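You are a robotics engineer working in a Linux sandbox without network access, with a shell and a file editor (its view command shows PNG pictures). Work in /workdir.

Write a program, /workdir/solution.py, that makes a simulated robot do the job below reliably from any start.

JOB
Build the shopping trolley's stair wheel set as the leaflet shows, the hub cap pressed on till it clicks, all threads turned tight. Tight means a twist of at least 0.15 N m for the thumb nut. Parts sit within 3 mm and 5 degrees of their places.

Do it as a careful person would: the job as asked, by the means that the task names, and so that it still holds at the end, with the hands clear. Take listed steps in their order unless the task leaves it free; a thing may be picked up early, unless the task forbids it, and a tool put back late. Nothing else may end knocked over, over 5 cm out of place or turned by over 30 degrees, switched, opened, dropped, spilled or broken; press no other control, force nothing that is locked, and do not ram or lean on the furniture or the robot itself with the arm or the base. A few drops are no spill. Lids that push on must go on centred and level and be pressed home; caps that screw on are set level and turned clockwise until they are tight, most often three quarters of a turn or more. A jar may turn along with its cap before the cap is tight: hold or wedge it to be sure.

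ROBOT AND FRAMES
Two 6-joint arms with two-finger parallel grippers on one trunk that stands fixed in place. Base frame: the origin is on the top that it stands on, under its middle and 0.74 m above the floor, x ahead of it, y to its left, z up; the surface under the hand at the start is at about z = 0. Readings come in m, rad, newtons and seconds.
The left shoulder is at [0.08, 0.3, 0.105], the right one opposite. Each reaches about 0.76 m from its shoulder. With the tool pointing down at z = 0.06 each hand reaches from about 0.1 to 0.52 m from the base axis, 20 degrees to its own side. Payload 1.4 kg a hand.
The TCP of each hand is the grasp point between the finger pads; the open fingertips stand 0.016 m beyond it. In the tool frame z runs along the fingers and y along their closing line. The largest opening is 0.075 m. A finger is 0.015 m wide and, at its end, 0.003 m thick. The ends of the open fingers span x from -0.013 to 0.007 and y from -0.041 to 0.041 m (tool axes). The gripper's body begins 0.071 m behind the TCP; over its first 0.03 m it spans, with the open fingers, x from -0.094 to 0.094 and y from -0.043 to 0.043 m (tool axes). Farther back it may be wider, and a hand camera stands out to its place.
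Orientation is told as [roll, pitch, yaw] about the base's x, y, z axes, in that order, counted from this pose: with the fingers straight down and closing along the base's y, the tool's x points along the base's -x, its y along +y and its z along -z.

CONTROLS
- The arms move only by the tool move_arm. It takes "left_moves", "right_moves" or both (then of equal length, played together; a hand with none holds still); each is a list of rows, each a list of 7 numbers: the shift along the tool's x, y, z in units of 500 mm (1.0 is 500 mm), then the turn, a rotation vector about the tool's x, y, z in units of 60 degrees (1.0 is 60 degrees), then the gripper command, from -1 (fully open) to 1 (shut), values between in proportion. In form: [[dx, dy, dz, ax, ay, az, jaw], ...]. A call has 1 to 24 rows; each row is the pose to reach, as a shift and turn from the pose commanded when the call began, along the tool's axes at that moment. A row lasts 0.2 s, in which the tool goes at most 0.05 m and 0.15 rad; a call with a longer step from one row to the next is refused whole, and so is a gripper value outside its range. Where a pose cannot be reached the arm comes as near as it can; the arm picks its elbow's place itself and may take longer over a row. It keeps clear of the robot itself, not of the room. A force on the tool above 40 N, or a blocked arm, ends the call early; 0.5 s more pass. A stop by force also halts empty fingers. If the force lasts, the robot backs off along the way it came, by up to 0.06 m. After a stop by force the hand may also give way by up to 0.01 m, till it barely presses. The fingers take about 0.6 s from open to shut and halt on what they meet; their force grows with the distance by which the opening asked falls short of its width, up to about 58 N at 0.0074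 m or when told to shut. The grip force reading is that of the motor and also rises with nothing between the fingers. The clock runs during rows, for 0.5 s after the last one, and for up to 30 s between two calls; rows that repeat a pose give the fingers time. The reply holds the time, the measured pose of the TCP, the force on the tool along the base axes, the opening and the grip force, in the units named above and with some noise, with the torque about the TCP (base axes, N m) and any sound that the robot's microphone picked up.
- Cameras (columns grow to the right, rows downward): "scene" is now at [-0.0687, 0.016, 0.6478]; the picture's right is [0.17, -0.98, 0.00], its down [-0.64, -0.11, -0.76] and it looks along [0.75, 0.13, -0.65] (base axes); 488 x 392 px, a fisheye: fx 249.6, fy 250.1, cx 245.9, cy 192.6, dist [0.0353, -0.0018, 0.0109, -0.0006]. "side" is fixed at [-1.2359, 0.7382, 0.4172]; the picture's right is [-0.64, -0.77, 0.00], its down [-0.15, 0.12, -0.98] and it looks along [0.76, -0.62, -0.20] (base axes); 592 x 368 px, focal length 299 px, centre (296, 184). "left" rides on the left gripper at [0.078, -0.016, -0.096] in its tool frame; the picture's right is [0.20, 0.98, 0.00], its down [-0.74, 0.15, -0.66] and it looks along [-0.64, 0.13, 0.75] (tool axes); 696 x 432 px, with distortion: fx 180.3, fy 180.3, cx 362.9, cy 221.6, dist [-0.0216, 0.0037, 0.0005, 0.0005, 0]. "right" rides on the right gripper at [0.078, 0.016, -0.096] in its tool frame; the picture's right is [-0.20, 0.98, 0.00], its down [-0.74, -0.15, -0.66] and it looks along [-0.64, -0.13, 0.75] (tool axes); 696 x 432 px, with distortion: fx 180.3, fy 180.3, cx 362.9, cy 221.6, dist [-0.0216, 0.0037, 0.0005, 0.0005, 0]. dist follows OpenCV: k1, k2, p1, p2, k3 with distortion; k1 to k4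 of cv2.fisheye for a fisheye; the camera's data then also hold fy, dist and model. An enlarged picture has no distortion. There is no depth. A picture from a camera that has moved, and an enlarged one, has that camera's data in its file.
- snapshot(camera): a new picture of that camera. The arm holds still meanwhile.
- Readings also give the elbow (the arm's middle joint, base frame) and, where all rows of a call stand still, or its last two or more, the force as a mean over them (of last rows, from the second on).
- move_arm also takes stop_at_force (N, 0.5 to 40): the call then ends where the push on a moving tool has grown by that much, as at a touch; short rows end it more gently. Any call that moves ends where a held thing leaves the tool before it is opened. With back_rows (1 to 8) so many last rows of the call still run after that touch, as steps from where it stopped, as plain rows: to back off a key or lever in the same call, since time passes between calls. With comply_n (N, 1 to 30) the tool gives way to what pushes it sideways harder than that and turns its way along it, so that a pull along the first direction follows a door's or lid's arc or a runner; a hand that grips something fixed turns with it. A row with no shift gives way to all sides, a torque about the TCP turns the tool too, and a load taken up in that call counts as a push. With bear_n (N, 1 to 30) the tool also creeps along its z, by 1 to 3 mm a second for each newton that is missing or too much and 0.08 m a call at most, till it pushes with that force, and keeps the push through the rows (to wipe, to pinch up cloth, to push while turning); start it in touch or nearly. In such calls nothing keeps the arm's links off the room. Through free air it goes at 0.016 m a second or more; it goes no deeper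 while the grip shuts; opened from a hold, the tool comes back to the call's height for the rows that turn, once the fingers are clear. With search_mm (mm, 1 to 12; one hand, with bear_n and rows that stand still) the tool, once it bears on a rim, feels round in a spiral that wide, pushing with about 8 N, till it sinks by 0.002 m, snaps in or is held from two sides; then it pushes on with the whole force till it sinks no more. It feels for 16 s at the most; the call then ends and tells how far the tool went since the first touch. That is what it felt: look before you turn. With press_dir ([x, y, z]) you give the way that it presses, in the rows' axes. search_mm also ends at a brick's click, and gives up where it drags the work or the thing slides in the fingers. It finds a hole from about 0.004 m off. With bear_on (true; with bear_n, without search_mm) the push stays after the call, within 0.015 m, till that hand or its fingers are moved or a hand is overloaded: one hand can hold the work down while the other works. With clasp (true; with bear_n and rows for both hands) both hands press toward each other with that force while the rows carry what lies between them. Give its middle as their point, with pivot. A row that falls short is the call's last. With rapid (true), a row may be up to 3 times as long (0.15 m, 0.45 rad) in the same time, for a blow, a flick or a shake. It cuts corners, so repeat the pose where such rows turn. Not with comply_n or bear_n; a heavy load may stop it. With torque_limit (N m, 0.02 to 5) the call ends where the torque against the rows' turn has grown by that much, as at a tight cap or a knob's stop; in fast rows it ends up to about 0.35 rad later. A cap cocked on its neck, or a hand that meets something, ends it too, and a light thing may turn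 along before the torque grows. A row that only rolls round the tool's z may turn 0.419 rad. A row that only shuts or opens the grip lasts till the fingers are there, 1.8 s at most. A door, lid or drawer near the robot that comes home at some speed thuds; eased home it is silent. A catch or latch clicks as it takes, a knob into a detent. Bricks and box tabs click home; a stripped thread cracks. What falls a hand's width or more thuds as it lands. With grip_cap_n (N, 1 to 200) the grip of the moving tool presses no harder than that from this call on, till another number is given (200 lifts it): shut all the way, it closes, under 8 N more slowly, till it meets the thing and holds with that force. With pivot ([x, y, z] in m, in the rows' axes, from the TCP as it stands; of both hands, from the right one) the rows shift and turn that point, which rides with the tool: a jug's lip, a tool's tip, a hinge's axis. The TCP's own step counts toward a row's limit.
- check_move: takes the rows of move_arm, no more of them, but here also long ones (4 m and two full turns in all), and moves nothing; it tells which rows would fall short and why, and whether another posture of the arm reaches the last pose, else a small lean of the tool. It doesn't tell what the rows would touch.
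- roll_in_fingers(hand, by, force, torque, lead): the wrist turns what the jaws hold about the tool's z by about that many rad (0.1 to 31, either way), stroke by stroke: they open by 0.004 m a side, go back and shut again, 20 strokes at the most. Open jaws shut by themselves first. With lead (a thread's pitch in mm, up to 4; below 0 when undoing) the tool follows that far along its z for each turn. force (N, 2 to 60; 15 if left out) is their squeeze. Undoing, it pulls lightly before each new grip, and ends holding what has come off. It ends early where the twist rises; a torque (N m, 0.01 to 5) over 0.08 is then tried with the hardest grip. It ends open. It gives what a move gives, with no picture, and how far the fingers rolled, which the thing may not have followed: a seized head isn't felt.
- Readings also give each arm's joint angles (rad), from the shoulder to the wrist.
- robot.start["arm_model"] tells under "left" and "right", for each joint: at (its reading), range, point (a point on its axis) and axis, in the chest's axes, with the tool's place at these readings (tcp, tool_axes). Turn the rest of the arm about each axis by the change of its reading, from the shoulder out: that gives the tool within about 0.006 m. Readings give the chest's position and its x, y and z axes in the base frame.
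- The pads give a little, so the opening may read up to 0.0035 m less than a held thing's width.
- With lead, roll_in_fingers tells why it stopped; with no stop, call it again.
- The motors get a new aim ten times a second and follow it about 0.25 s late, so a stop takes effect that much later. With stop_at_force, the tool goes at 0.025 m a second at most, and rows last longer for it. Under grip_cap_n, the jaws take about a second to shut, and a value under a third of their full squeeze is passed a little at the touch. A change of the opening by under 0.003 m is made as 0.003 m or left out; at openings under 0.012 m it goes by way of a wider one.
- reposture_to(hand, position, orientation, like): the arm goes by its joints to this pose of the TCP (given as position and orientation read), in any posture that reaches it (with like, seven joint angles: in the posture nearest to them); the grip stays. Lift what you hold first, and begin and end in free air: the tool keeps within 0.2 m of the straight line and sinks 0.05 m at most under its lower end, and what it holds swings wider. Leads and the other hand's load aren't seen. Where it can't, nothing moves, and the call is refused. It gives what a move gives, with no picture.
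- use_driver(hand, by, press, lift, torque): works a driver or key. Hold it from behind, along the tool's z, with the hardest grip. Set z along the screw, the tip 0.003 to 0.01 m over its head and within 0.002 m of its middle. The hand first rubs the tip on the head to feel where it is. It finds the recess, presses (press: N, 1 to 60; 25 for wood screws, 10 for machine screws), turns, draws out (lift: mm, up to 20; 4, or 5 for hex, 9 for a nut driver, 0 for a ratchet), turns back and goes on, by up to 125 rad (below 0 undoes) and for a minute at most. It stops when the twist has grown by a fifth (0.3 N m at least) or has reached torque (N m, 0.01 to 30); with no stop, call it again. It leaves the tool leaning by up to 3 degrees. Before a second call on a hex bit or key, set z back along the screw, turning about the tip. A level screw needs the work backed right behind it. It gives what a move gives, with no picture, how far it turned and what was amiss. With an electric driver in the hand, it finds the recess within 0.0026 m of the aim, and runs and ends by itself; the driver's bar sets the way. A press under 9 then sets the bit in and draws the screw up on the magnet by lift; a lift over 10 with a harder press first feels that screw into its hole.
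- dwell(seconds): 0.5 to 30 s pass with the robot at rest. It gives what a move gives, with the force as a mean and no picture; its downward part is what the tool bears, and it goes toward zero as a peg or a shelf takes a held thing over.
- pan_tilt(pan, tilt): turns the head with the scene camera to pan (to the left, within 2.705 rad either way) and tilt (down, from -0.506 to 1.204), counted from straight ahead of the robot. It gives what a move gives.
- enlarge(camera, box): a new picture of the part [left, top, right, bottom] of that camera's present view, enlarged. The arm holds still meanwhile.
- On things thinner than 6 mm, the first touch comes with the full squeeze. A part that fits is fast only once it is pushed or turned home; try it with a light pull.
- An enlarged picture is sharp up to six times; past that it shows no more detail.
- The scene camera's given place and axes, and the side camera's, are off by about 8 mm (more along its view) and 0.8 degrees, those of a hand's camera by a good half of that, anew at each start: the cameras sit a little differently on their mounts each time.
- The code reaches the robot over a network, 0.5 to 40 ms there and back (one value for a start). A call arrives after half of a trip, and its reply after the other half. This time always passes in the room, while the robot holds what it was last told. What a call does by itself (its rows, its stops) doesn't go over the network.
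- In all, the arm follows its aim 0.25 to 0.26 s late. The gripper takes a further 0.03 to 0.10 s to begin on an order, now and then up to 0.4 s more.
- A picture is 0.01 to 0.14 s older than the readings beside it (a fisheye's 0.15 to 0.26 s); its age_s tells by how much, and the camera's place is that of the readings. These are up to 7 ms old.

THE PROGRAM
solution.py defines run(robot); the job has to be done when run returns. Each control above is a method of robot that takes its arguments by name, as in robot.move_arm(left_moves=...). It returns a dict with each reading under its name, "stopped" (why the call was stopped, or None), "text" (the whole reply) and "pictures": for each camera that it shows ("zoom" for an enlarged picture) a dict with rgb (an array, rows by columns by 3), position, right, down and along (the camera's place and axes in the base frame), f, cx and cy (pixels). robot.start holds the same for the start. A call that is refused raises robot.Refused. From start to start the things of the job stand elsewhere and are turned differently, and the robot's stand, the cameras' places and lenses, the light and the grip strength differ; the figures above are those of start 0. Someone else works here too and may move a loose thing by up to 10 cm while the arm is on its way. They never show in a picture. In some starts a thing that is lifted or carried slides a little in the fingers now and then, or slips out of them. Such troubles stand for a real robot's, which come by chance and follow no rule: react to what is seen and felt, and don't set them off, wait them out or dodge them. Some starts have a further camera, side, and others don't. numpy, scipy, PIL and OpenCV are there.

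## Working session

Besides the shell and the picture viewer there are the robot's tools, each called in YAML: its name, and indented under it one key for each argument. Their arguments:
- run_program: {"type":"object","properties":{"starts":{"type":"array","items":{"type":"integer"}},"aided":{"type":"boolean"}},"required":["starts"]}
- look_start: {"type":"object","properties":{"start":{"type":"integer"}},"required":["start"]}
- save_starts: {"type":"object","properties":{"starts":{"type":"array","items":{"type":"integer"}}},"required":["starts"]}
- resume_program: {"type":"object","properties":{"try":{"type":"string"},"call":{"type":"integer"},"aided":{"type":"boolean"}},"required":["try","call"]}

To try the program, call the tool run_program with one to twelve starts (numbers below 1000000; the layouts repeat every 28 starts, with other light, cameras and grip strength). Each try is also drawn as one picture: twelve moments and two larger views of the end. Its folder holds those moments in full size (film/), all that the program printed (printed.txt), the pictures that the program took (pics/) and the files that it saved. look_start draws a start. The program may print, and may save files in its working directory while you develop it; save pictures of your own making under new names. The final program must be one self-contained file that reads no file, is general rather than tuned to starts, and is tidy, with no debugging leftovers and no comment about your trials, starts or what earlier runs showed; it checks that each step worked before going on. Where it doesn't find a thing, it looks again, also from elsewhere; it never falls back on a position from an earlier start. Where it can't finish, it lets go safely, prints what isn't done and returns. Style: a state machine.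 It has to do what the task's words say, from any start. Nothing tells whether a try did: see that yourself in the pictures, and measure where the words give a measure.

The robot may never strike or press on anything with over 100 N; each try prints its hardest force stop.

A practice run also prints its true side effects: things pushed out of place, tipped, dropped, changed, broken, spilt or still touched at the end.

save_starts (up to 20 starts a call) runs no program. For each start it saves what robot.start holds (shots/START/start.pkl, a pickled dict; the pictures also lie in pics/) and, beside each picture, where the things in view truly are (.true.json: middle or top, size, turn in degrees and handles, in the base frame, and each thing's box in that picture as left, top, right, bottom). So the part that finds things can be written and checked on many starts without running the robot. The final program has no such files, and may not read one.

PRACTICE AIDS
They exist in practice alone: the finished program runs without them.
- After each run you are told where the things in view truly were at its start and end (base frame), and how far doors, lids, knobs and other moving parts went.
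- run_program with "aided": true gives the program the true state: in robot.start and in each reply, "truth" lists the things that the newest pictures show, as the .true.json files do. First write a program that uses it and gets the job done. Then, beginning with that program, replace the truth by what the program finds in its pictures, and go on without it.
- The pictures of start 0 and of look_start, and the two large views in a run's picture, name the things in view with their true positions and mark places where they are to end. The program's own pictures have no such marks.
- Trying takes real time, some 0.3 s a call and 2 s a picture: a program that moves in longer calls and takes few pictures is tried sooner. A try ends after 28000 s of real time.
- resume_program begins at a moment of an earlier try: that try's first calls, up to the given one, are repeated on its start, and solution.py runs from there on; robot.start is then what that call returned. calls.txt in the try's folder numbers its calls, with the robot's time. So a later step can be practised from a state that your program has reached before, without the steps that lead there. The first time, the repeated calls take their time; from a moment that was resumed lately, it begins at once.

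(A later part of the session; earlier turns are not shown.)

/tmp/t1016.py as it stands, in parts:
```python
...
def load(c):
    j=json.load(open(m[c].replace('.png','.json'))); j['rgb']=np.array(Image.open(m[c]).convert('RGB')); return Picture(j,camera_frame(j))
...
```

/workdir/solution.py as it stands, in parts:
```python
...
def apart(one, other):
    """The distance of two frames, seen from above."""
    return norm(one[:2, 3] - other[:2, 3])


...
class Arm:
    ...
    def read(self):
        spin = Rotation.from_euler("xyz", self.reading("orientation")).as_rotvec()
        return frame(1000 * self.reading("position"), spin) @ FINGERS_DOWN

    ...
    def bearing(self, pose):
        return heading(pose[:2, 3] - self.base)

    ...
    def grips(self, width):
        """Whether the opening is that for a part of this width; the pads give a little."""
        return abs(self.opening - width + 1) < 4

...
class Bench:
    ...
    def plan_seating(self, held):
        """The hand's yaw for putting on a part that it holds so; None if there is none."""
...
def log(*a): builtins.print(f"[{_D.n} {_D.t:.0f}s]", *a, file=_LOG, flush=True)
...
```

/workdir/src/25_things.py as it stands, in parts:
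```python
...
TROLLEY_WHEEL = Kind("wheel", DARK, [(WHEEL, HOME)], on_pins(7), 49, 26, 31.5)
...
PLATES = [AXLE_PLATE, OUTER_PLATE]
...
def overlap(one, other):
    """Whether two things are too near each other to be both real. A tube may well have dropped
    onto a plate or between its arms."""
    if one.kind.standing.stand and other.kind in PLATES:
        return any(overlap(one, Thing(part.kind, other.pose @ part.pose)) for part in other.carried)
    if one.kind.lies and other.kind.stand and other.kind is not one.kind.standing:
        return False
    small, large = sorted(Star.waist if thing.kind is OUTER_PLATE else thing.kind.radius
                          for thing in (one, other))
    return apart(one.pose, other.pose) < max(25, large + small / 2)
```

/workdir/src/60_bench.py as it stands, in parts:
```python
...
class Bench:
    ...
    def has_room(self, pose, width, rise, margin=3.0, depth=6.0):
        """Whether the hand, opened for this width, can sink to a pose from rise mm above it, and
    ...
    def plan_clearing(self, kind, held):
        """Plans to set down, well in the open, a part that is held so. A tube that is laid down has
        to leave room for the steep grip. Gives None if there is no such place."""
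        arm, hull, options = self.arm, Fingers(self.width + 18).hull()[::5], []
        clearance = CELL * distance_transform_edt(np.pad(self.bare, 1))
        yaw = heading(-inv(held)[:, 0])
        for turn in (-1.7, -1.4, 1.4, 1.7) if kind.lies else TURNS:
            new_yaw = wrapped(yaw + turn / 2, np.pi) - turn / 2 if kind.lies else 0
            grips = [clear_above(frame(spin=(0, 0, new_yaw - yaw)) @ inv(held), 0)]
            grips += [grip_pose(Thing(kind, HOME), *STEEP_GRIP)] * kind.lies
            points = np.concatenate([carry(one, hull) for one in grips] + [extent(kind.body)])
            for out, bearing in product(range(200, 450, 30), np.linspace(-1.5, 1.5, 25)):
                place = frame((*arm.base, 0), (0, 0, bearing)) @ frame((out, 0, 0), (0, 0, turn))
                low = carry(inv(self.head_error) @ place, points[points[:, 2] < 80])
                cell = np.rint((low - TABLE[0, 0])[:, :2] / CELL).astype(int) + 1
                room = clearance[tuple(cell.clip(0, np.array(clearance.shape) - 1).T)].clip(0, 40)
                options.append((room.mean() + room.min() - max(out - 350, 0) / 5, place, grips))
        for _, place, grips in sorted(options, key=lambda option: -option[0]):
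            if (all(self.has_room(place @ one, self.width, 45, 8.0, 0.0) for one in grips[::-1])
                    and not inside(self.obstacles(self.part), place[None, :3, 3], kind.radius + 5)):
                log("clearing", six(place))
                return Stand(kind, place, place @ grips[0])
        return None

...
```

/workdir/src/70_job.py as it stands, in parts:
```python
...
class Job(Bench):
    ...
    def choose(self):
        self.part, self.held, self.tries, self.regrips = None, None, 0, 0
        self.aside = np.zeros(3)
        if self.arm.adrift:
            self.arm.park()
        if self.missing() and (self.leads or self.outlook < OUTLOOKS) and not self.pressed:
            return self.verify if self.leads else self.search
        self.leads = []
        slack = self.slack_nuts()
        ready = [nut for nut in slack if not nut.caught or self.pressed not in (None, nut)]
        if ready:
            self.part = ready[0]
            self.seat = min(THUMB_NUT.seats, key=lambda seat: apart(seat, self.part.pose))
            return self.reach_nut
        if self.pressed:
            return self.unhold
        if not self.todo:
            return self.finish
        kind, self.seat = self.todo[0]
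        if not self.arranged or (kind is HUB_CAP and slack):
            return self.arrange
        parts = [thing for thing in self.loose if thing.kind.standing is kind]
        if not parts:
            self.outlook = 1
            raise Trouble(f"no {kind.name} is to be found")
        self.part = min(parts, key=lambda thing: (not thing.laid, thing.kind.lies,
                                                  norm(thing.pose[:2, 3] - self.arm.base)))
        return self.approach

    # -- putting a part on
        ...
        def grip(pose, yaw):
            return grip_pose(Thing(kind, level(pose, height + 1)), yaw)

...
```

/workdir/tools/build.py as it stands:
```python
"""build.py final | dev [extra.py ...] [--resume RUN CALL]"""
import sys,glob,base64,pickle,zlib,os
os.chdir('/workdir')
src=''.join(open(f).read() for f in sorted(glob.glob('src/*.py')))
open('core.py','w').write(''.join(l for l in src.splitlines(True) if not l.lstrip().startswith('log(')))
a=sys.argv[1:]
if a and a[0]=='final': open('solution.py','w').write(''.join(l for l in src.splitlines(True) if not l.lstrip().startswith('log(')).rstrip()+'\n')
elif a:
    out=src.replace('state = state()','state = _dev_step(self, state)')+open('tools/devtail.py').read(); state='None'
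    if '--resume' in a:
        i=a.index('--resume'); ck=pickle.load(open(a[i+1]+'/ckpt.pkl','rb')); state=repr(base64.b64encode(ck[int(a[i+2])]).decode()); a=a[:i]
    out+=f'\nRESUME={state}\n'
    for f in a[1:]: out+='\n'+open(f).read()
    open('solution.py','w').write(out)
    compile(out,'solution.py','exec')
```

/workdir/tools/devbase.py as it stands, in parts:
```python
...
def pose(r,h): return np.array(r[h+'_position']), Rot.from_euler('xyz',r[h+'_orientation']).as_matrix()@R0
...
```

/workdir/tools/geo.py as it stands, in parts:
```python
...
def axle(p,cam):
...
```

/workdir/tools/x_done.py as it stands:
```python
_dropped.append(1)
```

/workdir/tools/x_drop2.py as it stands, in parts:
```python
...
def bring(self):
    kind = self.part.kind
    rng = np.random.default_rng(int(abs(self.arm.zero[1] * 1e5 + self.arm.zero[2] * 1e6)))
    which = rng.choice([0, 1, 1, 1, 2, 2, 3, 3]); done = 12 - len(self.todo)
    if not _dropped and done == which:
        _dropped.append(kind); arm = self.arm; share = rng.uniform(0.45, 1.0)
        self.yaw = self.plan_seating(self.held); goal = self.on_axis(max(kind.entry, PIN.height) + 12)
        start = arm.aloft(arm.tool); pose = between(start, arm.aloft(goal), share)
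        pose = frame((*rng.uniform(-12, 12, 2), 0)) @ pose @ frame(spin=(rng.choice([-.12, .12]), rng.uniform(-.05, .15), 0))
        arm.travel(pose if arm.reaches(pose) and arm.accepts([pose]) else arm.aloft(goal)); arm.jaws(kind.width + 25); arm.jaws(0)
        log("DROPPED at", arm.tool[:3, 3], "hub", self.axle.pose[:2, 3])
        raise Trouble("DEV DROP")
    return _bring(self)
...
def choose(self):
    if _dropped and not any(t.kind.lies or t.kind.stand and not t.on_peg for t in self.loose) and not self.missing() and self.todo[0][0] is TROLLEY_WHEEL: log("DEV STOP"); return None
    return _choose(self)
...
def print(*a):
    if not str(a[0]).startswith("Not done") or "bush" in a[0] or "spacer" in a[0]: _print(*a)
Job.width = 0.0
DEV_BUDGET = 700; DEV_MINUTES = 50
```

```bash
cd /workdir; python3 - <<'EOF'
def sub(p,a,b):
    s=open(p).read(); assert s.count(a)==1,(p,a,s.count(a)); open(p,'w').write(s.replace(a,b))
sub('src/70_job.py','''        self.part = min(parts, key=lambda thing: (not thing.laid, thing.kind.lies,
                                                  norm(thing.pose[:2, 3] - self.arm.base)))
        return self.approach
''','''        self.part = min(parts, key=self.rank)
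        return self.approach

    def rank(self, part):
        """The nearest part is taken first. A fallen tube has most room if it is taken before the
        others where it lies at the set, and after them where it lies elsewhere."""
        order = part.kind.lies * np.sign(apart(part.pose, self.axle.pose) - 100)
        return not part.laid, order, norm(part.pose[:2, 3] - self.arm.base)
''')
sub('src/60_bench.py','''        """Plans to set down, well in the open, a part that is held so. A tube that is laid down has
        to leave room for the steep grip. Gives None if there is no such place."""''','''        """Plans to set down, well in the open, a part that is held so. A tube that is laid down
        needs a new place, with room for the steep grip. Gives None if there is no such place."""''')
sub('src/60_bench.py','''            if (all(self.has_room(place @ one, self.width, 45, 8.0, 0.0) for one in grips[::-1])
''','''            if (not (kind.lies and apart(place, self.taken.place) < 30)
                    and all(self.has_room(place @ one, self.width, 45, 8.0) for one in grips[::-1])
''')
EOF
python3 tools/build.py final; python3 tools/lint.py solution.py; python3 - <<'EOF'
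import pickle
for r in ('205','206'): print(r,[k for k in pickle.load(open(f'/workdir/runs/040_start{r}/ckpt.pkl','rb')) if 160<k<300])
EOF
awk '{n=substr($1,2)+0} n>=174 && n<=182' runs/040_start206/dev.txt | grep STATE; python3 tools/build.py dev tools/x_drop2.py tools/x_done.py --resume runs/040_start205 278
```

```text
unused []
undefined []
attr set never read ['__doc__']
local unused edges {'eye'}
long []
205 [161, 168, 180, 193, 195, 196, 203, 209, 221, 234, 236, 237, 243, 248, 253, 258, 261, 265, 272, 278, 288, 298]
206 [165, 170, 173, 177, 184, 190, 202, 215, 217, 218, 224, 229, 246, 258, 260, 261, 273, 277, 282, 290, 295, 299]
[177 211s] STATE choose 
[177 211s] STATE approach brass bush
```

resume_program:
  try: "040_start205"
  call: 278
  aided: true

```text
start 205: the program ran to its end; ended at 383 s after 81 calls; force stops 0; side effects: none; picture: runs/041_start205/film.png
truly, at the start (base frame, m): axle plate middle [0.254, 0.312, 0.032], turned -77.0 degrees; spacer tube middle [0.258, 0.037, 0.033], turned -174.0 degrees; brass bush middle [0.242, 0.186, 0.033], turned -174.0 degrees; trolley wheel middle [0.259, 0.455, 0.02], turned 177.0 degrees; brass bush middle [0.247, 0.138, 0.033], turned -174.0 degrees; trolley wheel middle [0.249, 0.567, 0.02], turned 167.0 degrees; brass bush middle [0.252, 0.091, 0.033], turned -174.0 degrees; trolley wheel middle [0.414, 0.548, 0.02], turned 176.0 degrees; outer plate middle [0.386, 0.142, 0.01], turned -96.0 degrees; thumb nut middle [0.372, 0.461, 0.009], turned -167.0 degrees; thumb nut middle [0.43, 0.294, 0.009], turned -179.0 degrees; thumb nut middle [0.386, 0.337, 0.009], turned 166.0 degrees; hub cap middle [0.422, 0.013, 0.008], turned -165.0 degrees; centre post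 middle [0.42, -0.305, 0.04], turned 180.0 degrees; flan mould middle [0.35, -0.26, 0.025], turned 180.0 degrees; carrying knob middle [0.43, -0.22, 0.011], turned -180.0 degrees
truly, at the end (base frame, m): axle plate middle [0.284, 0.313, 0.032], turned -87.0 degrees; spacer tube middle [0.269, 0.312, 0.028], turned -115.0 degrees; brass bush middle [0.329, 0.315, 0.028], turned -139.0 degrees; trolley wheel middle [0.259, 0.455, 0.02], turned 177.0 degrees; brass bush middle [0.237, 0.362, 0.028], turned -117.0 degrees; trolley wheel middle [0.249, 0.567, 0.02], turned 167.0 degrees; brass bush middle [0.241, 0.259, 0.028], turned 101.0 degrees; trolley wheel middle [0.414, 0.548, 0.02], turned 176.0 degrees; outer plate middle [0.386, 0.142, 0.01], turned -96.0 degrees; thumb nut middle [0.372, 0.461, 0.009], turned -167.0 degrees; thumb nut middle [0.43, 0.294, 0.009], turned -179.0 degrees; thumb nut middle [0.386, 0.337, 0.009], turned 166.0 degrees; hub cap middle [0.422, 0.013, 0.008], turned -165.0 degrees; peg board middle [0.249, 0.108, 0.012], turned -84.0 degrees; leaflet middle [0.604, 0.384, 0.133], turned -97.0 degrees; centre post middle [0.42, -0.305, 0.04], turned 180.0 degrees
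```

```bash
cd /workdir; echo 'RESUME_STATE = "choose"' > /tmp/x_choose.py; python3 tools/build.py dev tools/x_drop2.py tools/x_done.py /tmp/x_choose.py --resume runs/040_start206 177
```

```text
(no output)
```

resume_program:
  try: "040_start206"
  call: 177
  aided: true

```text
start 206: the program ran to its end; ended at 401 s after 186 calls; force stops 0; side effects: none; picture: runs/042_start206/film.png
truly, at the start (base frame, m): axle plate middle [0.245, 0.335, 0.032], turned -82.0 degrees; spacer tube middle [0.135, 0.028, 0.033], turned -168.0 degrees; brass bush middle [0.105, 0.175, 0.033], turned -168.0 degrees; trolley wheel middle [0.164, 0.486, 0.02], turned 173.0 degrees; brass bush middle [0.115, 0.128, 0.033], turned -168.0 degrees; trolley wheel middle [0.187, 0.619, 0.02], turned 162.0 degrees; brass bush middle [0.124, 0.081, 0.033], turned -168.0 degrees; trolley wheel middle [0.363, 0.597, 0.02], turned 177.0 degrees; outer plate middle [0.261, 0.163, 0.01], turned -73.0 degrees; thumb nut middle [0.321, 0.513, 0.009], turned 175.0 degrees; thumb nut middle [0.367, 0.379, 0.009], turned 162.0 degrees; thumb nut middle [0.347, 0.327, 0.009], turned -152.0 degrees; hub cap middle [0.287, -0.029, 0.008], turned 168.0 degrees; centre post middle [0.42, -0.305, 0.04], turned 180.0 degrees; flan mould middle [0.35, -0.26, 0.025], turned 180.0 degrees; carrying knob middle [0.43, -0.22, 0.011], turned -180.0 degrees
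truly, at the end (base frame, m): axle plate middle [0.258, 0.37, 0.032], turned -58.0 degrees; spacer tube middle [0.246, 0.362, 0.028], turned -65.0 degrees; brass bush middle [0.248, 0.302, 0.028], turned 68.0 degrees; trolley wheel middle [0.164, 0.486, 0.02], turned 173.0 degrees; brass bush middle [0.297, 0.394, 0.028], turned -92.0 degrees; trolley wheel middle [0.187, 0.619, 0.02], turned 162.0 degrees; brass bush middle [0.193, 0.391, 0.028], turned -43.0 degrees; trolley wheel middle [0.363, 0.597, 0.02], turned 177.0 degrees; outer plate middle [0.261, 0.163, 0.01], turned -73.0 degrees; thumb nut middle [0.321, 0.513, 0.009], turned 175.0 degrees; thumb nut middle [0.367, 0.379, 0.009], turned 162.0 degrees; thumb nut middle [0.347, 0.327, 0.009], turned -152.0 degrees; hub cap middle [0.287, -0.029, 0.008], turned 168.0 degrees; peg board middle [0.12, 0.099, 0.012], turned -79.0 degrees; leaflet middle [0.588, 0.28, 0.133], turned -99.0 degrees; centre post middle [0.42, -0.305, 0.04], turned 180.0 degrees
```

```bash
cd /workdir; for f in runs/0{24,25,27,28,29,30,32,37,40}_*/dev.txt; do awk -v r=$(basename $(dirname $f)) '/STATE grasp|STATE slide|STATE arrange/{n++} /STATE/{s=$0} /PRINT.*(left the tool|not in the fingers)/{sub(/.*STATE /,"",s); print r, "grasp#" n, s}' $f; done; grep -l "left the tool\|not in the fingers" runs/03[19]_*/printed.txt
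```

```text
024_start56 grasp#4 bring brass bush
024_start68 grasp#13 wind thumb nut
024_start81 grasp#7 bring wheel
025_start79 grasp#13 wind thumb nut
025_start81 grasp#15 wind thumb nut
027_start60 grasp#9 grasp outer plate
027_start61 grasp#4 bring brass bush
027_start63 grasp#9 bring outer plate
029_start107 grasp#7 grasp wheel
029_start85 grasp#13 tighten thumb nut
029_start85 grasp#15 wind thumb nut
029_start85 grasp#16 wind thumb nut
029_start85 grasp#17 wind thumb nut
029_start85 grasp#18 wind thumb nut
029_start85 grasp#19 wind thumb nut
029_start98 grasp#8 bring wheel
030_start94 grasp#4 grasp brass bush
032_start165 grasp#6 stand_up fallen brass bush
040_start202 grasp#7 stand_up fallen brass bush
runs/031_start1000/printed.txt
runs/031_start1007/printed.txt
runs/039_start1013/printed.txt
runs/039_start1016/printed.txt
```

```bash
cd /workdir; python3 - <<'EOF'
def sub(p,a,b):
    s=open(p).read(); assert s.count(a)==1,(p,a,s.count(a)); open(p,'w').write(s.replace(a,b))
sub('src/25_things.py','''    """Whether two things are too near each other to be both real. A tube may well have dropped
    onto a plate or between its arms."""
    if one.kind.standing.stand and other.kind in PLATES:
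''','''    """Whether two things are too near each other to be both real. A tube or a wheel may well have
    dropped between the arms of a plate."""
    if (other.kind in PLATES and one.kind.standing.stand
            or other.carried and one.kind is TROLLEY_WHEEL):
''')
s=open('tools/x_drop2.py').read()
s=s.replace("rng.choice([0, 1, 1, 1, 2, 2, 3, 3])","rng.choice([4, 5, 6, 4, 5, 6, 7, 7, 7, 8, 9])").replace("uniform(0.45, 1.0)","uniform(0.15, 0.85)")
s=s.replace("self.yaw = self.plan_seating(self.held);","_D.done = done; self.yaw = self.plan_seating(self.held) or arm.bearing(self.axle.pose);")
i=s.index("    if _dropped and not any"); j=s.index("\n",i)
s=s[:i]+'    if _dropped and 12 - len(self.todo) > getattr(_D, "done", globals().get("DONE", 99)): log("DEV STOP"); print("RECOVERED", _dropped[0].name if _dropped[0] != 1 else ""); return None'+s[j:]
s=s.replace(' or "bush" in a[0] or "spacer" in a[0]','').replace("DEV_BUDGET = 700","DEV_BUDGET = 900")
open('tools/x_drop3.py','w').write(s)
EOF
cat tools/x_drop3.py; python3 tools/build.py final; python3 tools/lint.py solution.py; python3 tools/build.py dev tools/x_drop3.py; grep -h "left the tool" runs/0{24,27,29,30}_*/printed.txt | cut -c1-60
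```

```text
# dev only: let one tube fall on purpose during the carry, to practise picking it up
_bring = Job.bring; _dropped = []
def bring(self):
    kind = self.part.kind
    rng = np.random.default_rng(int(abs(self.arm.zero[1] * 1e5 + self.arm.zero[2] * 1e6)))
    which = rng.choice([4, 5, 6, 4, 5, 6, 7, 7, 7, 8, 9]); done = 12 - len(self.todo)
    if not _dropped and done == which:
        _dropped.append(kind); arm = self.arm; share = rng.uniform(0.15, 0.85)
        _D.done = done; self.yaw = self.plan_seating(self.held) or arm.bearing(self.axle.pose); goal = self.on_axis(max(kind.entry, PIN.height) + 12)
        start = arm.aloft(arm.tool); pose = between(start, arm.aloft(goal), share)
        pose = frame((*rng.uniform(-12, 12, 2), 0)) @ pose @ frame(spin=(rng.choice([-.12, .12]), rng.uniform(-.05, .15), 0))
        arm.travel(pose if arm.reaches(pose) and arm.accepts([pose]) else arm.aloft(goal)); arm.jaws(kind.width + 25); arm.jaws(0)
        log("DROPPED at", arm.tool[:3, 3], "hub", self.axle.pose[:2, 3])
        raise Trouble("DEV DROP")
    return _bring(self)
Job.bring = bring
_choose = Job.choose
def choose(self):
    if _dropped and 12 - len(self.todo) > getattr(_D, "done", globals().get("DONE", 99)): log("DEV STOP"); print("RECOVERED", _dropped[0].name if _dropped[0] != 1 else ""); return None
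    return _choose(self)
Job.choose = choose
_print = print
def print(*a):
    if not str(a[0]).startswith("Not done"): _print(*a)
Job.width = 0.0
DEV_BUDGET = 900; DEV_MINUTES = 50
unused []
undefined []
attr set never read ['__doc__']
local unused edges {'eye'}
long []
In 'bring': the left arm stopped short: stopped in row 5 (le
In 'wind': the left arm stopped short: stopped in row 13 (le
In 'bring': the left arm stopped short: stopped in row 4 (le
In 'grasp': stopped in row 9 (left hand): the held thing lef
In 'bring': stopped in row 5 (left hand): the held thing lef
In 'bring': stopped in row 4 (left hand): the held thing lef
In 'grasp': stopped in row 9 (left hand): the held thing lef
In 'wind': stopped in row 10 (left hand): the held thing lef
In 'wind': stopped in row 10 (left hand): the held thing lef
In 'wind': stopped in row 9 (left hand): the held thing left
In 'wind': stopped in row 9 (left hand): the held thing left
In 'wind': stopped in row 9 (left hand): the held thing left
In 'bring': stopped in row 6 (left hand): the held thing lef
In 'grasp': stopped in row 7 (left hand): the held thing lef
```

run_program:
  starts: [212,213,214,215,216,217,218,219,220,221]
  aided: true

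```text
start 212: the program ran to its end; ended at 399 s after 377 calls; force stops 0; side effects: none; picture: runs/043_start212/film.png
truly, at the start (base frame, m): axle plate middle [0.284, 0.276, 0.032], turned -81.0 degrees; spacer tube middle [0.171, 0.028, 0.033], turned -173.0 degrees; brass bush middle [0.153, 0.177, 0.033], turned -173.0 degrees; trolley wheel middle [0.215, 0.461, 0.02], turned 160.0 degrees; brass bush middle [0.159, 0.13, 0.033], turned -173.0 degrees; trolley wheel middle [0.176, 0.568, 0.02], turned -180.0 degrees; brass bush middle [0.165, 0.082, 0.033], turned -173.0 degrees; trolley wheel middle [0.339, 0.573, 0.02], turned 168.0 degrees; outer plate middle [0.342, 0.102, 0.01], turned -92.0 degrees; thumb nut middle [0.368, 0.491, 0.009], turned -177.0 degrees; thumb nut middle [0.418, 0.354, 0.009], turned 175.0 degrees; thumb nut middle [0.302, 0.485, 0.009], turned -165.0 degrees; hub cap middle [0.237, -0.017, 0.008], turned 176.0 degrees; centre post middle [0.42, -0.305, 0.04], turned 180.0 degrees; flan mould middle [0.35, -0.26, 0.025], turned 180.0 degrees; carrying knob middle [0.43, -0.22, 0.011], turned -180.0 degrees
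truly, at the end (base frame, m): axle plate middle [0.284, 0.276, 0.032], turned -81.0 degrees; spacer tube middle [0.269, 0.273, 0.028], turned -114.0 degrees; brass bush middle [0.329, 0.283, 0.028], turned -141.0 degrees; trolley wheel middle [0.328, 0.283, 0.027], turned -156.0 degrees; brass bush middle [0.232, 0.32, 0.028], turned -105.0 degrees; trolley wheel middle [0.167, 0.58, 0.02], turned -177.0 degrees; brass bush middle [0.248, 0.218, 0.028], turned -132.0 degrees; trolley wheel middle [0.339, 0.573, 0.02], turned 168.0 degrees; outer plate middle [0.342, 0.102, 0.01], turned -92.0 degrees; thumb nut middle [0.368, 0.491, 0.009], turned -177.0 degrees; thumb nut middle [0.418, 0.354, 0.009], turned 175.0 degrees; thumb nut middle [0.302, 0.485, 0.009], turned -165.0 degrees; hub cap middle [0.237, -0.017, 0.008], turned 176.0 degrees; peg board middle [0.162, 0.1, 0.012], turned -83.0 degrees; leaflet middle [0.589, 0.225, 0.133], turned -80.0 degrees; centre post middle [0.42, -0.305, 0.04], turned 180.0 degrees
In 'bring': DEV DROP.
RECOVERED wheel

start 213: the program ran to its end; ended at 452 s after 428 calls; force stops 0; side effects: none; picture: runs/043_start213/film.png
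truly, at the start (base frame, m): axle plate middle [0.301, -0.203, 0.032], turned -99.0 degrees; spacer tube middle [0.252, -0.531, 0.033], turned -164.0 degrees; brass bush middle [0.21, -0.387, 0.033], turned -164.0 degrees; trolley wheel middle [0.131, -0.061, 0.02], turned -160.0 degrees; brass bush middle [0.223, -0.433, 0.033], turned -164.0 degrees; trolley wheel middle [0.26, 0.077, 0.02], turned 168.0 degrees; brass bush middle [0.237, -0.479, 0.033], turned -164.0 degrees; trolley wheel middle [0.372, 0.045, 0.02], turned 168.0 degrees; outer plate middle [0.376, -0.383, 0.01], turned -81.0 degrees; thumb nut middle [0.43, -0.106, 0.009], turned -170.0 degrees; thumb nut middle [0.285, -0.021, 0.009], turned 178.0 degrees; thumb nut middle [0.317, -0.08, 0.009], turned 157.0 degrees; hub cap middle [0.359, -0.494, 0.008], turned -169.0 degrees; flan mould middle [0.26, -0.67, 0.025], turned 180.0 degrees; flan mould middle [0.26, -0.76, 0.025], turned 180.0 degrees; flan mould middle [0.35, -0.67, 0.025], turned 180.0 degrees
truly, at the end (base frame, m): axle plate middle [0.301, -0.202, 0.032], turned -97.0 degrees; spacer tube middle [0.285, -0.2, 0.028], turned -90.0 degrees; brass bush middle [0.262, -0.144, 0.028], turned -105.0 degrees; trolley wheel middle [0.262, -0.144, 0.027], turned 157.0 degrees; brass bush middle [0.249, -0.248, 0.028], turned -113.0 degrees; trolley wheel middle [0.226, -0.192, 0.035], turned 161.0 degrees; brass bush middle [0.345, -0.207, 0.028], turned -101.0 degrees; trolley wheel middle [0.25, -0.248, 0.028], turned 136.0 degrees; outer plate middle [0.376, -0.383, 0.01], turned -81.0 degrees; thumb nut middle [0.43, -0.106, 0.009], turned -170.0 degrees; thumb nut middle [0.285, -0.021, 0.009], turned 178.0 degrees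; thumb nut middle [0.317, -0.08, 0.009], turned 157.0 degrees; hub cap middle [0.359, -0.494, 0.008], turned -169.0 degrees; peg board middle [0.231, -0.462, 0.012], turned -74.0 degrees; leaflet middle [0.589, -0.16, 0.133], turned -85.0 degrees; flan mould middle [0.26, -0.67, 0.025], turned 180.0 degrees
In 'bring': DEV DROP.
RECOVERED wheel

start 214: the program ran to its end; ended at 539 s after 528 calls; force stops 0; side effects: none; picture: runs/043_start214/film.png
truly, at the start (base frame, m): axle plate middle [0.234, 0.333, 0.032], turned -83.0 degrees; spacer tube middle [0.207, 0.031, 0.033], turned 179.0 degrees; brass bush middle [0.211, 0.181, 0.033], turned 179.0 degrees; trolley wheel middle [0.264, 0.462, 0.02], turned 179.0 degrees; brass bush middle [0.21, 0.133, 0.033], turned 179.0 degrees; trolley wheel middle [0.216, 0.582, 0.02], turned -179.0 degrees; brass bush middle [0.209, 0.085, 0.033], turned 179.0 degrees; trolley wheel middle [0.365, 0.551, 0.02], turned -164.0 degrees; outer plate middle [0.388, 0.099, 0.01], turned -87.0 degrees; thumb nut middle [0.372, 0.47, 0.009], turned 179.0 degrees; thumb nut middle [0.441, 0.373, 0.009], turned -164.0 degrees; thumb nut middle [0.365, 0.346, 0.009], turned 171.0 degrees; hub cap middle [0.368, -0.038, 0.008], turned 177.0 degrees; centre post middle [0.42, -0.305, 0.04], turned 180.0 degrees; flan mould middle [0.35, -0.26, 0.025], turned 180.0 degrees; carrying knob middle [0.43, -0.22, 0.011], turned -180.0 degrees
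truly, at the end (base frame, m): axle plate middle [0.26, 0.326, 0.032], turned -80.0 degrees; spacer tube middle [0.245, 0.323, 0.028], turned -111.0 degrees; brass bush middle [0.304, 0.334, 0.028], turned -135.0 degrees; trolley wheel middle [0.303, 0.334, 0.027], turned 149.0 degrees; brass bush middle [0.206, 0.369, 0.028], turned -122.0 degrees; trolley wheel middle [0.219, 0.447, 0.02], turned 159.0 degrees; brass bush middle [0.224, 0.267, 0.028], turned -117.0 degrees; trolley wheel middle [0.206, 0.369, 0.027], turned 177.0 degrees; outer plate middle [0.388, 0.099, 0.01], turned -87.0 degrees; thumb nut middle [0.372, 0.47, 0.009], turned 179.0 degrees; thumb nut middle [0.441, 0.373, 0.009], turned -164.0 degrees; thumb nut middle [0.365, 0.346, 0.009], turned 171.0 degrees; hub cap middle [0.368, -0.038, 0.008], turned 177.0 degrees; peg board middle [0.209, 0.103, 0.012], turned -92.0 degrees; centre post middle [0.42, -0.305, 0.04], turned 180.0 degrees; flan mould middle [0.35, -0.26, 0.025], turned 180.0 degrees
In 'bring': DEV DROP.
RECOVERED wheel

start 215: the program ran to its end; ended at 349 s after 327 calls; force stops 0; side effects: none; picture: runs/043_start215/film.png
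truly, at the start (base frame, m): axle plate middle [0.32, 0.274, 0.032], turned -87.0 degrees; spacer tube middle [0.172, -0.016, 0.033], turned 168.0 degrees; brass bush middle [0.203, 0.131, 0.033], turned 168.0 degrees; trolley wheel middle [0.144, 0.425, 0.02], turned -154.0 degrees; brass bush middle [0.193, 0.084, 0.033], turned 168.0 degrees; trolley wheel middle [0.239, 0.602, 0.02], turned -173.0 degrees; brass bush middle [0.183, 0.037, 0.033], turned 168.0 degrees; trolley wheel middle [0.364, 0.549, 0.02], turned 152.0 degrees; outer plate middle [0.366, 0.117, 0.01], turned -84.0 degrees; thumb nut middle [0.26, 0.394, 0.009], turned -175.0 degrees; thumb nut middle [0.261, 0.478, 0.009], turned 171.0 degrees; thumb nut middle [0.406, 0.439, 0.009], turned 164.0 degrees; hub cap middle [0.467, 0.011, 0.008], turned -167.0 degrees; centre post middle [0.42, -0.305, 0.04], turned 180.0 degrees; flan mould middle [0.35, -0.26, 0.025], turned 180.0 degrees; carrying knob middle [0.43, -0.22, 0.011], turned -180.0 degrees
truly, at the end (base frame, m): axle plate middle [0.32, 0.274, 0.032], turned -87.0 degrees; spacer tube middle [0.306, 0.273, 0.028], turned -125.0 degrees; brass bush middle [0.365, 0.276, 0.028], turned -147.0 degrees; trolley wheel middle [0.365, 0.276, 0.028], turned -18.0 degrees; brass bush middle [0.273, 0.323, 0.028], turned -125.0 degrees; trolley wheel middle [0.239, 0.602, 0.02], turned -173.0 degrees; brass bush middle [0.279, 0.22, 0.028], turned -146.0 degrees; trolley wheel middle [0.364, 0.549, 0.02], turned 152.0 degrees; outer plate middle [0.366, 0.117, 0.01], turned -84.0 degrees; thumb nut middle [0.264, 0.397, 0.009], turned -171.0 degrees; thumb nut middle [0.261, 0.478, 0.009], turned 171.0 degrees; thumb nut middle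 [0.406, 0.439, 0.009], turned 164.0 degrees; hub cap middle [0.467, 0.011, 0.008], turned -167.0 degrees; leaflet middle [0.567, 0.389, 0.133], turned -89.0 degrees; peg board middle [0.187, 0.055, 0.012], turned -102.0 degrees; centre post middle [0.42, -0.305, 0.04], turned 180.0 degrees
In 'bring': DEV DROP.
RECOVERED wheel

start 216: the program ran to its end; ended at 489 s after 464 calls; force stops 0; side effects: none; picture: runs/043_start216/film.png
truly, at the start (base frame, m): axle plate middle [0.296, 0.284, 0.032], turned -96.0 degrees; spacer tube middle [0.183, 0.079, 0.033], turned -161.0 degrees; brass bush middle [0.133, 0.221, 0.033], turned -161.0 degrees; trolley wheel middle [0.19, 0.422, 0.02], turned 160.0 degrees; brass bush middle [0.149, 0.176, 0.033], turned -161.0 degrees; trolley wheel middle [0.254, 0.627, 0.02], turned 152.0 degrees; brass bush middle [0.165, 0.13, 0.033], turned -161.0 degrees; trolley wheel middle [0.48, 0.528, 0.02], turned 166.0 degrees; outer plate middle [0.304, 0.115, 0.01], turned -73.0 degrees; thumb nut middle [0.316, 0.394, 0.009], turned -147.0 degrees; thumb nut middle [0.3, 0.449, 0.009], turned 165.0 degrees; thumb nut middle [0.397, 0.498, 0.009], turned -174.0 degrees; hub cap middle [0.31, -0.03, 0.008], turned 178.0 degrees; centre post middle [0.42, -0.305, 0.04], turned 180.0 degrees; flan mould middle [0.35, -0.26, 0.025], turned 180.0 degrees; carrying knob middle [0.43, -0.22, 0.011], turned -180.0 degrees
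truly, at the end (base frame, m): axle plate middle [0.299, 0.284, 0.032], turned -96.0 degrees; spacer tube middle [0.284, 0.285, 0.028], turned -100.0 degrees; brass bush middle [0.26, 0.34, 0.028], turned -126.0 degrees; trolley wheel middle [0.259, 0.34, 0.028], turned 125.0 degrees; brass bush middle [0.25, 0.237, 0.028], turned -136.0 degrees; trolley wheel middle [0.25, 0.236, 0.027], turned 69.0 degrees; brass bush middle [0.344, 0.28, 0.028], turned -100.0 degrees; trolley wheel middle [0.344, 0.28, 0.027], turned -82.0 degrees; outer plate middle [0.304, 0.115, 0.01], turned -73.0 degrees; thumb nut middle [0.316, 0.394, 0.009], turned -147.0 degrees; thumb nut middle [0.3, 0.449, 0.009], turned 165.0 degrees; thumb nut middle [0.397, 0.498, 0.009], turned -174.0 degrees; hub cap middle [0.31, -0.03, 0.008], turned 178.0 degrees; peg board middle [0.159, 0.147, 0.012], turned -70.0 degrees; leaflet middle [0.595, 0.19, 0.133], turned -91.0 degrees; centre post middle [0.42, -0.305, 0.04], turned 180.0 degrees
In 'bring': DEV DROP.
RECOVERED wheel

start 217: the program ran to its end; ended at 433 s after 432 calls; force stops 0; side effects: none; picture: runs/043_start217/film.png
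truly, at the start (base frame, m): axle plate middle [0.23, 0.189, 0.032], turned -69.0 degrees; spacer tube middle [0.11, -0.098, 0.033], turned 146.0 degrees; brass bush middle [0.193, 0.027, 0.033], turned 146.0 degrees; trolley wheel middle [0.242, 0.374, 0.02], turned -163.0 degrees; brass bush middle [0.167, -0.013, 0.033], turned 146.0 degrees; trolley wheel middle [0.242, 0.507, 0.02], turned 170.0 degrees; brass bush middle [0.14, -0.053, 0.033], turned 146.0 degrees; trolley wheel middle [0.357, 0.497, 0.02], turned 166.0 degrees; outer plate middle [0.403, 0.016, 0.01], turned -81.0 degrees; thumb nut middle [0.444, 0.258, 0.009], turned 163.0 degrees; thumb nut middle [0.321, 0.359, 0.009], turned 176.0 degrees; thumb nut middle [0.395, 0.275, 0.009], turned -165.0 degrees; hub cap middle [0.433, -0.119, 0.008], turned 145.0 degrees; flan mould middle [0.35, -0.27, 0.025], turned 180.0 degrees; carrying knob middle [0.43, -0.32, 0.011], turned -180.0 degrees; flan mould middle [0.35, -0.36, 0.025], turned 180.0 degrees
truly, at the end (base frame, m): axle plate middle [0.23, 0.178, 0.032], turned -113.0 degrees; spacer tube middle [0.217, 0.185, 0.028], turned -167.0 degrees; brass bush middle [0.271, 0.161, 0.028], turned 179.0 degrees; trolley wheel middle [0.27, 0.161, 0.027], turned 144.0 degrees; brass bush middle [0.209, 0.244, 0.028], turned -149.0 degrees; trolley wheel middle [0.208, 0.243, 0.027], turned 118.0 degrees; brass bush middle [0.168, 0.148, 0.028], turned 168.0 degrees; trolley wheel middle [0.168, 0.148, 0.027], turned 92.0 degrees; outer plate middle [0.403, 0.016, 0.01], turned -81.0 degrees; thumb nut middle [0.444, 0.258, 0.009], turned 163.0 degrees; thumb nut middle [0.321, 0.359, 0.009], turned 176.0 degrees; thumb nut middle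 [0.395, 0.275, 0.009], turned -165.0 degrees; hub cap middle [0.433, -0.119, 0.008], turned 145.0 degrees; peg board middle [0.15, -0.038, 0.012], turned -123.0 degrees; flan mould middle [0.35, -0.27, 0.025], turned 180.0 degrees; flan mould middle [0.35, -0.36, 0.025], turned 180.0 degrees
In 'bring': DEV DROP.
RECOVERED wheel

start 218: the program ran to its end; ended at 570 s after 584 calls; force stops 0; side effects: none; picture: runs/043_start218/film.png
truly, at the start (base frame, m): axle plate middle [0.335, 0.302, 0.032], turned -83.0 degrees; spacer tube middle [0.139, 0.037, 0.033], turned 179.0 degrees; brass bush middle [0.143, 0.187, 0.033], turned 179.0 degrees; trolley wheel middle [0.217, 0.48, 0.02], turned -158.0 degrees; brass bush middle [0.142, 0.139, 0.033], turned 179.0 degrees; trolley wheel middle [0.168, 0.612, 0.02], turned 146.0 degrees; brass bush middle [0.141, 0.091, 0.033], turned 179.0 degrees; trolley wheel middle [0.345, 0.552, 0.02], turned 148.0 degrees; outer plate middle [0.29, 0.111, 0.01], turned -108.0 degrees; thumb nut middle [0.372, 0.455, 0.009], turned -165.0 degrees; thumb nut middle [0.369, 0.406, 0.009], turned -171.0 degrees; thumb nut middle [0.425, 0.409, 0.009], turned 178.0 degrees; hub cap middle [0.435, 0.013, 0.008], turned -172.0 degrees; centre post middle [0.42, -0.305, 0.04], turned 180.0 degrees; flan mould middle [0.35, -0.26, 0.025], turned 180.0 degrees; carrying knob middle [0.43, -0.22, 0.011], turned -180.0 degrees
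truly, at the end (base frame, m): axle plate middle [0.336, 0.303, 0.032], turned -84.0 degrees; spacer tube middle [0.321, 0.302, 0.028], turned -110.0 degrees; trolley wheel middle [0.381, 0.309, 0.027], turned 138.0 degrees; brass bush middle [0.286, 0.35, 0.028], turned -107.0 degrees; trolley wheel middle [0.285, 0.351, 0.028], turned 87.0 degrees; trolley wheel middle [0.296, 0.248, 0.027], turned 94.0 degrees; outer plate middle [0.335, 0.304, 0.059], turned -84.0 degrees; thumb nut middle [0.372, 0.455, 0.009], turned -165.0 degrees; thumb nut middle [0.369, 0.406, 0.009], turned -171.0 degrees; thumb nut middle [0.425, 0.409, 0.009], turned 178.0 degrees; hub cap middle [0.435, 0.013, 0.008], turned -172.0 degrees; leaflet middle [0.579, 0.271, 0.133], turned -87.0 degrees; peg board middle [0.141, 0.109, 0.012], turned -91.0 degrees; centre post middle [0.42, -0.305, 0.04], turned 180.0 degrees; flan mould middle [0.35, -0.26, 0.025], turned 180.0 degrees; flan mould middle [0.26, -0.26, 0.025], turned 180.0 degrees
In 'approach': the wheel is no longer where it was.
In 'bring': DEV DROP.
RECOVERED outer plate

start 219: the program ran to its end; ended at 545 s after 512 calls; force stops 0; side effects: none; picture: runs/043_start219/film.png
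truly, at the start (base frame, m): axle plate middle [0.222, 0.309, 0.032], turned -105.0 degrees; spacer tube middle [0.21, 0.021, 0.033], turned -152.0 degrees; brass bush middle [0.14, 0.154, 0.033], turned -152.0 degrees; trolley wheel middle [0.245, 0.456, 0.02], turned 176.0 degrees; brass bush middle [0.163, 0.111, 0.033], turned -152.0 degrees; trolley wheel middle [0.255, 0.631, 0.02], turned 155.0 degrees; brass bush middle [0.185, 0.069, 0.033], turned -152.0 degrees; trolley wheel middle [0.424, 0.555, 0.02], turned -176.0 degrees; outer plate middle [0.384, 0.118, 0.01], turned -70.0 degrees; thumb nut middle [0.412, 0.366, 0.009], turned 178.0 degrees; thumb nut middle [0.353, 0.374, 0.009], turned 154.0 degrees; thumb nut middle [0.477, 0.37, 0.009], turned -151.0 degrees; hub cap middle [0.33, -0.056, 0.008], turned 172.0 degrees; centre post middle [0.42, -0.305, 0.04], turned 180.0 degrees; flan mould middle [0.35, -0.26, 0.025], turned 180.0 degrees; carrying knob middle [0.43, -0.22, 0.011], turned -180.0 degrees
truly, at the end (base frame, m): axle plate middle [0.26, 0.314, 0.032], turned -88.0 degrees; spacer tube middle [0.244, 0.314, 0.028], turned -83.0 degrees; brass bush middle [0.213, 0.365, 0.028], turned -70.0 degrees; trolley wheel middle [0.241, 0.402, 0.021], turned 160.0 degrees; brass bush middle [0.216, 0.261, 0.028], turned -84.0 degrees; trolley wheel middle [0.212, 0.364, 0.047], turned 99.0 degrees; brass bush middle [0.304, 0.315, 0.028], turned -87.0 degrees; trolley wheel middle [0.424, 0.555, 0.02], turned -176.0 degrees; outer plate middle [0.384, 0.118, 0.01], turned -70.0 degrees; thumb nut middle [0.412, 0.366, 0.009], turned 178.0 degrees; thumb nut middle [0.353, 0.374, 0.009], turned 154.0 degrees; thumb nut middle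 [0.477, 0.37, 0.009], turned -151.0 degrees; hub cap middle [0.33, -0.056, 0.008], turned 172.0 degrees; leaflet middle [0.622, 0.238, 0.133], turned -92.0 degrees; centre post middle [0.42, -0.305, 0.04], turned 180.0 degrees; flan mould middle [0.35, -0.26, 0.025], turned 180.0 degrees
In 'bring': DEV DROP.
The wheel does not go home.

start 220: the program ran to its end; ended at 486 s after 480 calls; force stops 0; side effects: none; picture: runs/043_start220/film.png
truly, at the start (base frame, m): axle plate middle [0.282, 0.286, 0.032], turned -106.0 degrees; spacer tube middle [0.165, 0.045, 0.033], turned 179.0 degrees; brass bush middle [0.167, 0.195, 0.033], turned 179.0 degrees; trolley wheel middle [0.179, 0.434, 0.02], turned -170.0 degrees; brass bush middle [0.166, 0.147, 0.033], turned 179.0 degrees; trolley wheel middle [0.238, 0.578, 0.02], turned -166.0 degrees; brass bush middle [0.166, 0.099, 0.033], turned 179.0 degrees; trolley wheel middle [0.356, 0.606, 0.02], turned -160.0 degrees; outer plate middle [0.347, 0.116, 0.01], turned -82.0 degrees; thumb nut middle [0.333, 0.488, 0.009], turned 171.0 degrees; thumb nut middle [0.362, 0.438, 0.009], turned 157.0 degrees; thumb nut middle [0.399, 0.357, 0.009], turned 175.0 degrees; hub cap middle [0.397, -0.031, 0.008], turned -164.0 degrees; centre post middle [0.42, -0.305, 0.04], turned 180.0 degrees; flan mould middle [0.35, -0.26, 0.025], turned 180.0 degrees; carrying knob middle [0.43, -0.22, 0.011], turned -180.0 degrees
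truly, at the end (base frame, m): axle plate middle [0.283, 0.282, 0.032], turned -95.0 degrees; spacer tube middle [0.268, 0.282, 0.028], turned -115.0 degrees; brass bush middle [0.242, 0.337, 0.028], turned -138.0 degrees; trolley wheel middle [0.242, 0.337, 0.027], turned 151.0 degrees; brass bush middle [0.234, 0.234, 0.028], turned -147.0 degrees; trolley wheel middle [0.233, 0.234, 0.028], turned 111.0 degrees; brass bush middle [0.328, 0.279, 0.028], turned -121.0 degrees; trolley wheel middle [0.329, 0.278, 0.027], turned 148.0 degrees; outer plate middle [0.283, 0.282, 0.059], turned -95.0 degrees; thumb nut middle [0.333, 0.488, 0.009], turned 171.0 degrees; thumb nut middle [0.362, 0.438, 0.009], turned 157.0 degrees; thumb nut middle [0.399, 0.357, 0.009], turned 175.0 degrees; hub cap middle [0.397, -0.031, 0.008], turned -164.0 degrees; peg board middle [0.165, 0.118, 0.012], turned -91.0 degrees; leaflet middle [0.556, 0.298, 0.133], turned -93.0 degrees; centre post middle [0.42, -0.305, 0.04], turned 180.0 degrees
In 'approach': the outer plate is no longer where it was.
In 'bring': DEV DROP.
RECOVERED outer plate

start 221: the program ran to its end; ended at 456 s after 474 calls; force stops 0; side effects: none; picture: runs/043_start221/film.png
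truly, at the start (base frame, m): axle plate middle [0.305, 0.171, 0.032], turned -88.0 degrees; spacer tube middle [0.186, 0.029, 0.033], turned -146.0 degrees; brass bush middle [0.102, 0.153, 0.033], turned -146.0 degrees; trolley wheel middle [0.253, 0.375, 0.02], turned 153.0 degrees; brass bush middle [0.129, 0.113, 0.033], turned -146.0 degrees; trolley wheel middle [0.225, 0.488, 0.02], turned 165.0 degrees; brass bush middle [0.156, 0.074, 0.033], turned -146.0 degrees; trolley wheel middle [0.446, 0.479, 0.02], turned -172.0 degrees; outer plate middle [0.306, 0.016, 0.01], turned -96.0 degrees; thumb nut middle [0.365, 0.35, 0.009], turned 160.0 degrees; thumb nut middle [0.421, 0.21, 0.009], turned 162.0 degrees; thumb nut middle [0.452, 0.304, 0.009], turned 145.0 degrees; hub cap middle [0.432, -0.064, 0.008], turned 157.0 degrees; flan mould middle [0.35, -0.27, 0.025], turned 180.0 degrees; carrying knob middle [0.43, -0.32, 0.011], turned -180.0 degrees; flan mould middle [0.35, -0.36, 0.025], turned 180.0 degrees
truly, at the end (base frame, m): axle plate middle [0.311, 0.166, 0.032], turned -104.0 degrees; spacer tube middle [0.296, 0.17, 0.028], turned -110.0 degrees; trolley wheel middle [0.355, 0.155, 0.027], turned 107.0 degrees; brass bush middle [0.28, 0.227, 0.028], turned -91.0 degrees; trolley wheel middle [0.28, 0.227, 0.028], turned -45.0 degrees; brass bush middle [0.255, 0.127, 0.028], turned -122.0 degrees; trolley wheel middle [0.446, 0.479, 0.02], turned -172.0 degrees; outer plate middle [0.306, 0.016, 0.01], turned -96.0 degrees; thumb nut middle [0.365, 0.35, 0.009], turned 160.0 degrees; thumb nut middle [0.421, 0.21, 0.009], turned 162.0 degrees; thumb nut middle [0.452, 0.304, 0.009], turned 145.0 degrees; hub cap middle [0.432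, -0.064, 0.008], turned 157.0 degrees; peg board middle [0.146, 0.089, 0.012], turned -56.0 degrees; leaflet middle [0.611, 0.244, 0.133], turned -88.0 degrees; flan mould middle [0.35, -0.27, 0.025], turned 180.0 degrees; flan mould middle [0.35, -0.36, 0.025], turned 180.0 degrees
In 'bring': DEV DROP.
RECOVERED wheel
```

```bash
cd /workdir; for s in 219 213 214; do echo == $s; awk '/DROPPED/{f=1} f' runs/043_start$s/dev.txt | grep -E "STATE (approach|search)|PRINT|DROPPED|verified| part |leads|<verify" | sed -E 's/ sd \[.*//; s/  +/ /g' | cut -c1-170 | head -22; done
```

```text
== 219
[327 358s] DROPPED at [248.92 390.58 124.2 ] hub [252.85 313.86]
[327 358s] PRINT In 'bring': DEV DROP.
[332 362s] STATE search 
[335 364s] leads [('wheel', 'T(7,6,9.0|z-9 y-110)')]
[338 366s] fit 116 sight<verify match 0.42 n 82 step [-0.96 0.04 0.17 -0.06 -0.01 -0. ]
[338 366s] verified False wheel T(7,6,9.0|z-9 y-110)
[338 366s] STATE search 
[355 382s] leads [('wheel', 'T(1,-2,0.0|z0 y-86)'), ('wheel', 'T(7,2,9.0|z-9 y-110)'), ('wheel', 'T(6,0,9.0|z-9 y-110)')]
[355 382s] STATE search 
[372 401s] leads [('wheel', 'T(2,-3,0.0|z0 y-115)'), ('wheel', 'T(6,2,9.0|z-9 y-110)'), ('wheel', 'T(5,-0,9.0|z-9 y-110)'), ('wheel', 'T(2,-7,0.0|z0 y-115)')]
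[372 401s] STATE search 
[375 408s] leads []
[375 408s] STATE search 
[378 411s] leads []
[378 411s] STATE search 
[381 413s] leads []
[381 413s] STATE search 
[384 416s] leads []
[384 416s] STATE search 
[387 419s] leads [('wheel', 'T(6,6,9.0|z-9 y-110)')]
[390 422s] fit 145 sight<verify match 0.38 n 75 step [ 0.71 -0.09 0.15 -0.05 0. -0. ]
[390 422s] verified False wheel T(6,6,9.0|z-9 y-110)
== 213
[316 341s] DROPPED at [ 249.59 -203.7 126.84] hub [ 291.67 -200.57]
[316 341s] PRINT In 'bring': DEV DROP.
[321 346s] STATE search 
[324 347s] leads [('wheel', 'T(11,2,-7.0|z7 y-113)')]
[324 347s] STATE search 
[341 364s] leads [('wheel', 'T(6,-5,0.0|z0 y-102)'), ('wheel', 'T(5,1,0.0|z0 y-102)'), ('wheel', 'T(13,-7,-7.0|z7 y-113)'), ('wheel', 'T(4,-4,-7.0|z7 y-113)'), ('wheel', 
[341 364s] STATE search 
[358 382s] leads [('wheel', 'T(6,-6,0.0|z0 y-102)'), ('wheel', 'T(5,0,0.0|z0 y-102)'), ('wheel', 'T(12,-8,-7.0|z7 y-113)'), ('wheel', 'T(4,-4,-7.0|z7 y-113)'), ('wheel', 
[358 382s] STATE search 
[362 393s] leads []
[362 393s] STATE search 
[365 396s] leads []
[365 396s] STATE search 
[368 398s] leads []
[368 398s] STATE search 
[371 400s] leads []
[371 400s] STATE search 
[374 403s] leads [('wheel', 'T(10,1,-7.0|z7 y-113)')]
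[374 403s] STATE search 
[377 406s] leads []
[377 406s] STATE approach wheel
[384 413s] part T(10,-2,-0.1|z0 y-102) grip 0.3054295753588314 12.0
== 214
[382 394s] DROPPED at [227.36 398.83 127.38] hub [252.23 324.01]
[382 394s] PRINT In 'bring': DEV DROP.
[387 399s] STATE search 
[390 401s] leads [('wheel', 'T(12,1,-7.0|z7 y-122)'), ('wheel', 'T(12,1,-7.0|z7 y-122)')]
[390 401s] STATE search 
[407 417s] leads [('wheel', 'T(3,-5,0.0|z0 y-74)'), ('wheel', 'T(6,-3,-7.0|z7 y-122)'), ('wheel', 'T(9,0,-7.0|z7 y-122)')]
[407 417s] STATE search 
[424 436s] leads [('wheel', 'T(3,-5,0.0|z0 y-74)'), ('wheel', 'T(7,-3,-7.0|z7 y-122)'), ('wheel', 'T(9,0,-7.0|z7 y-122)')]
[424 436s] STATE search 
[427 444s] leads []
[427 444s] STATE search 
[430 447s] leads []
[430 447s] STATE search 
[433 449s] leads [('wheel', 'T(8,3,-7.0|z7 y-122)')]
[433 449s] STATE search 
[436 452s] leads [('wheel', 'T(9,1,-7.0|z7 y-122)'), ('wheel', 'T(8,0,-7.0|z7 y-122)')]
[436 452s] STATE search 
[439 454s] leads [('wheel', 'T(6,3,0.0|z0 y-74)'), ('wheel', 'T(12,-1,-7.0|z7 y-122)')]
[439 454s] STATE search 
[442 457s] leads []
[442 457s] STATE approach wheel
[450 464s] part T(8,-1,2.1|z0 y-74) grip 0.308960985074477 0.0
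```

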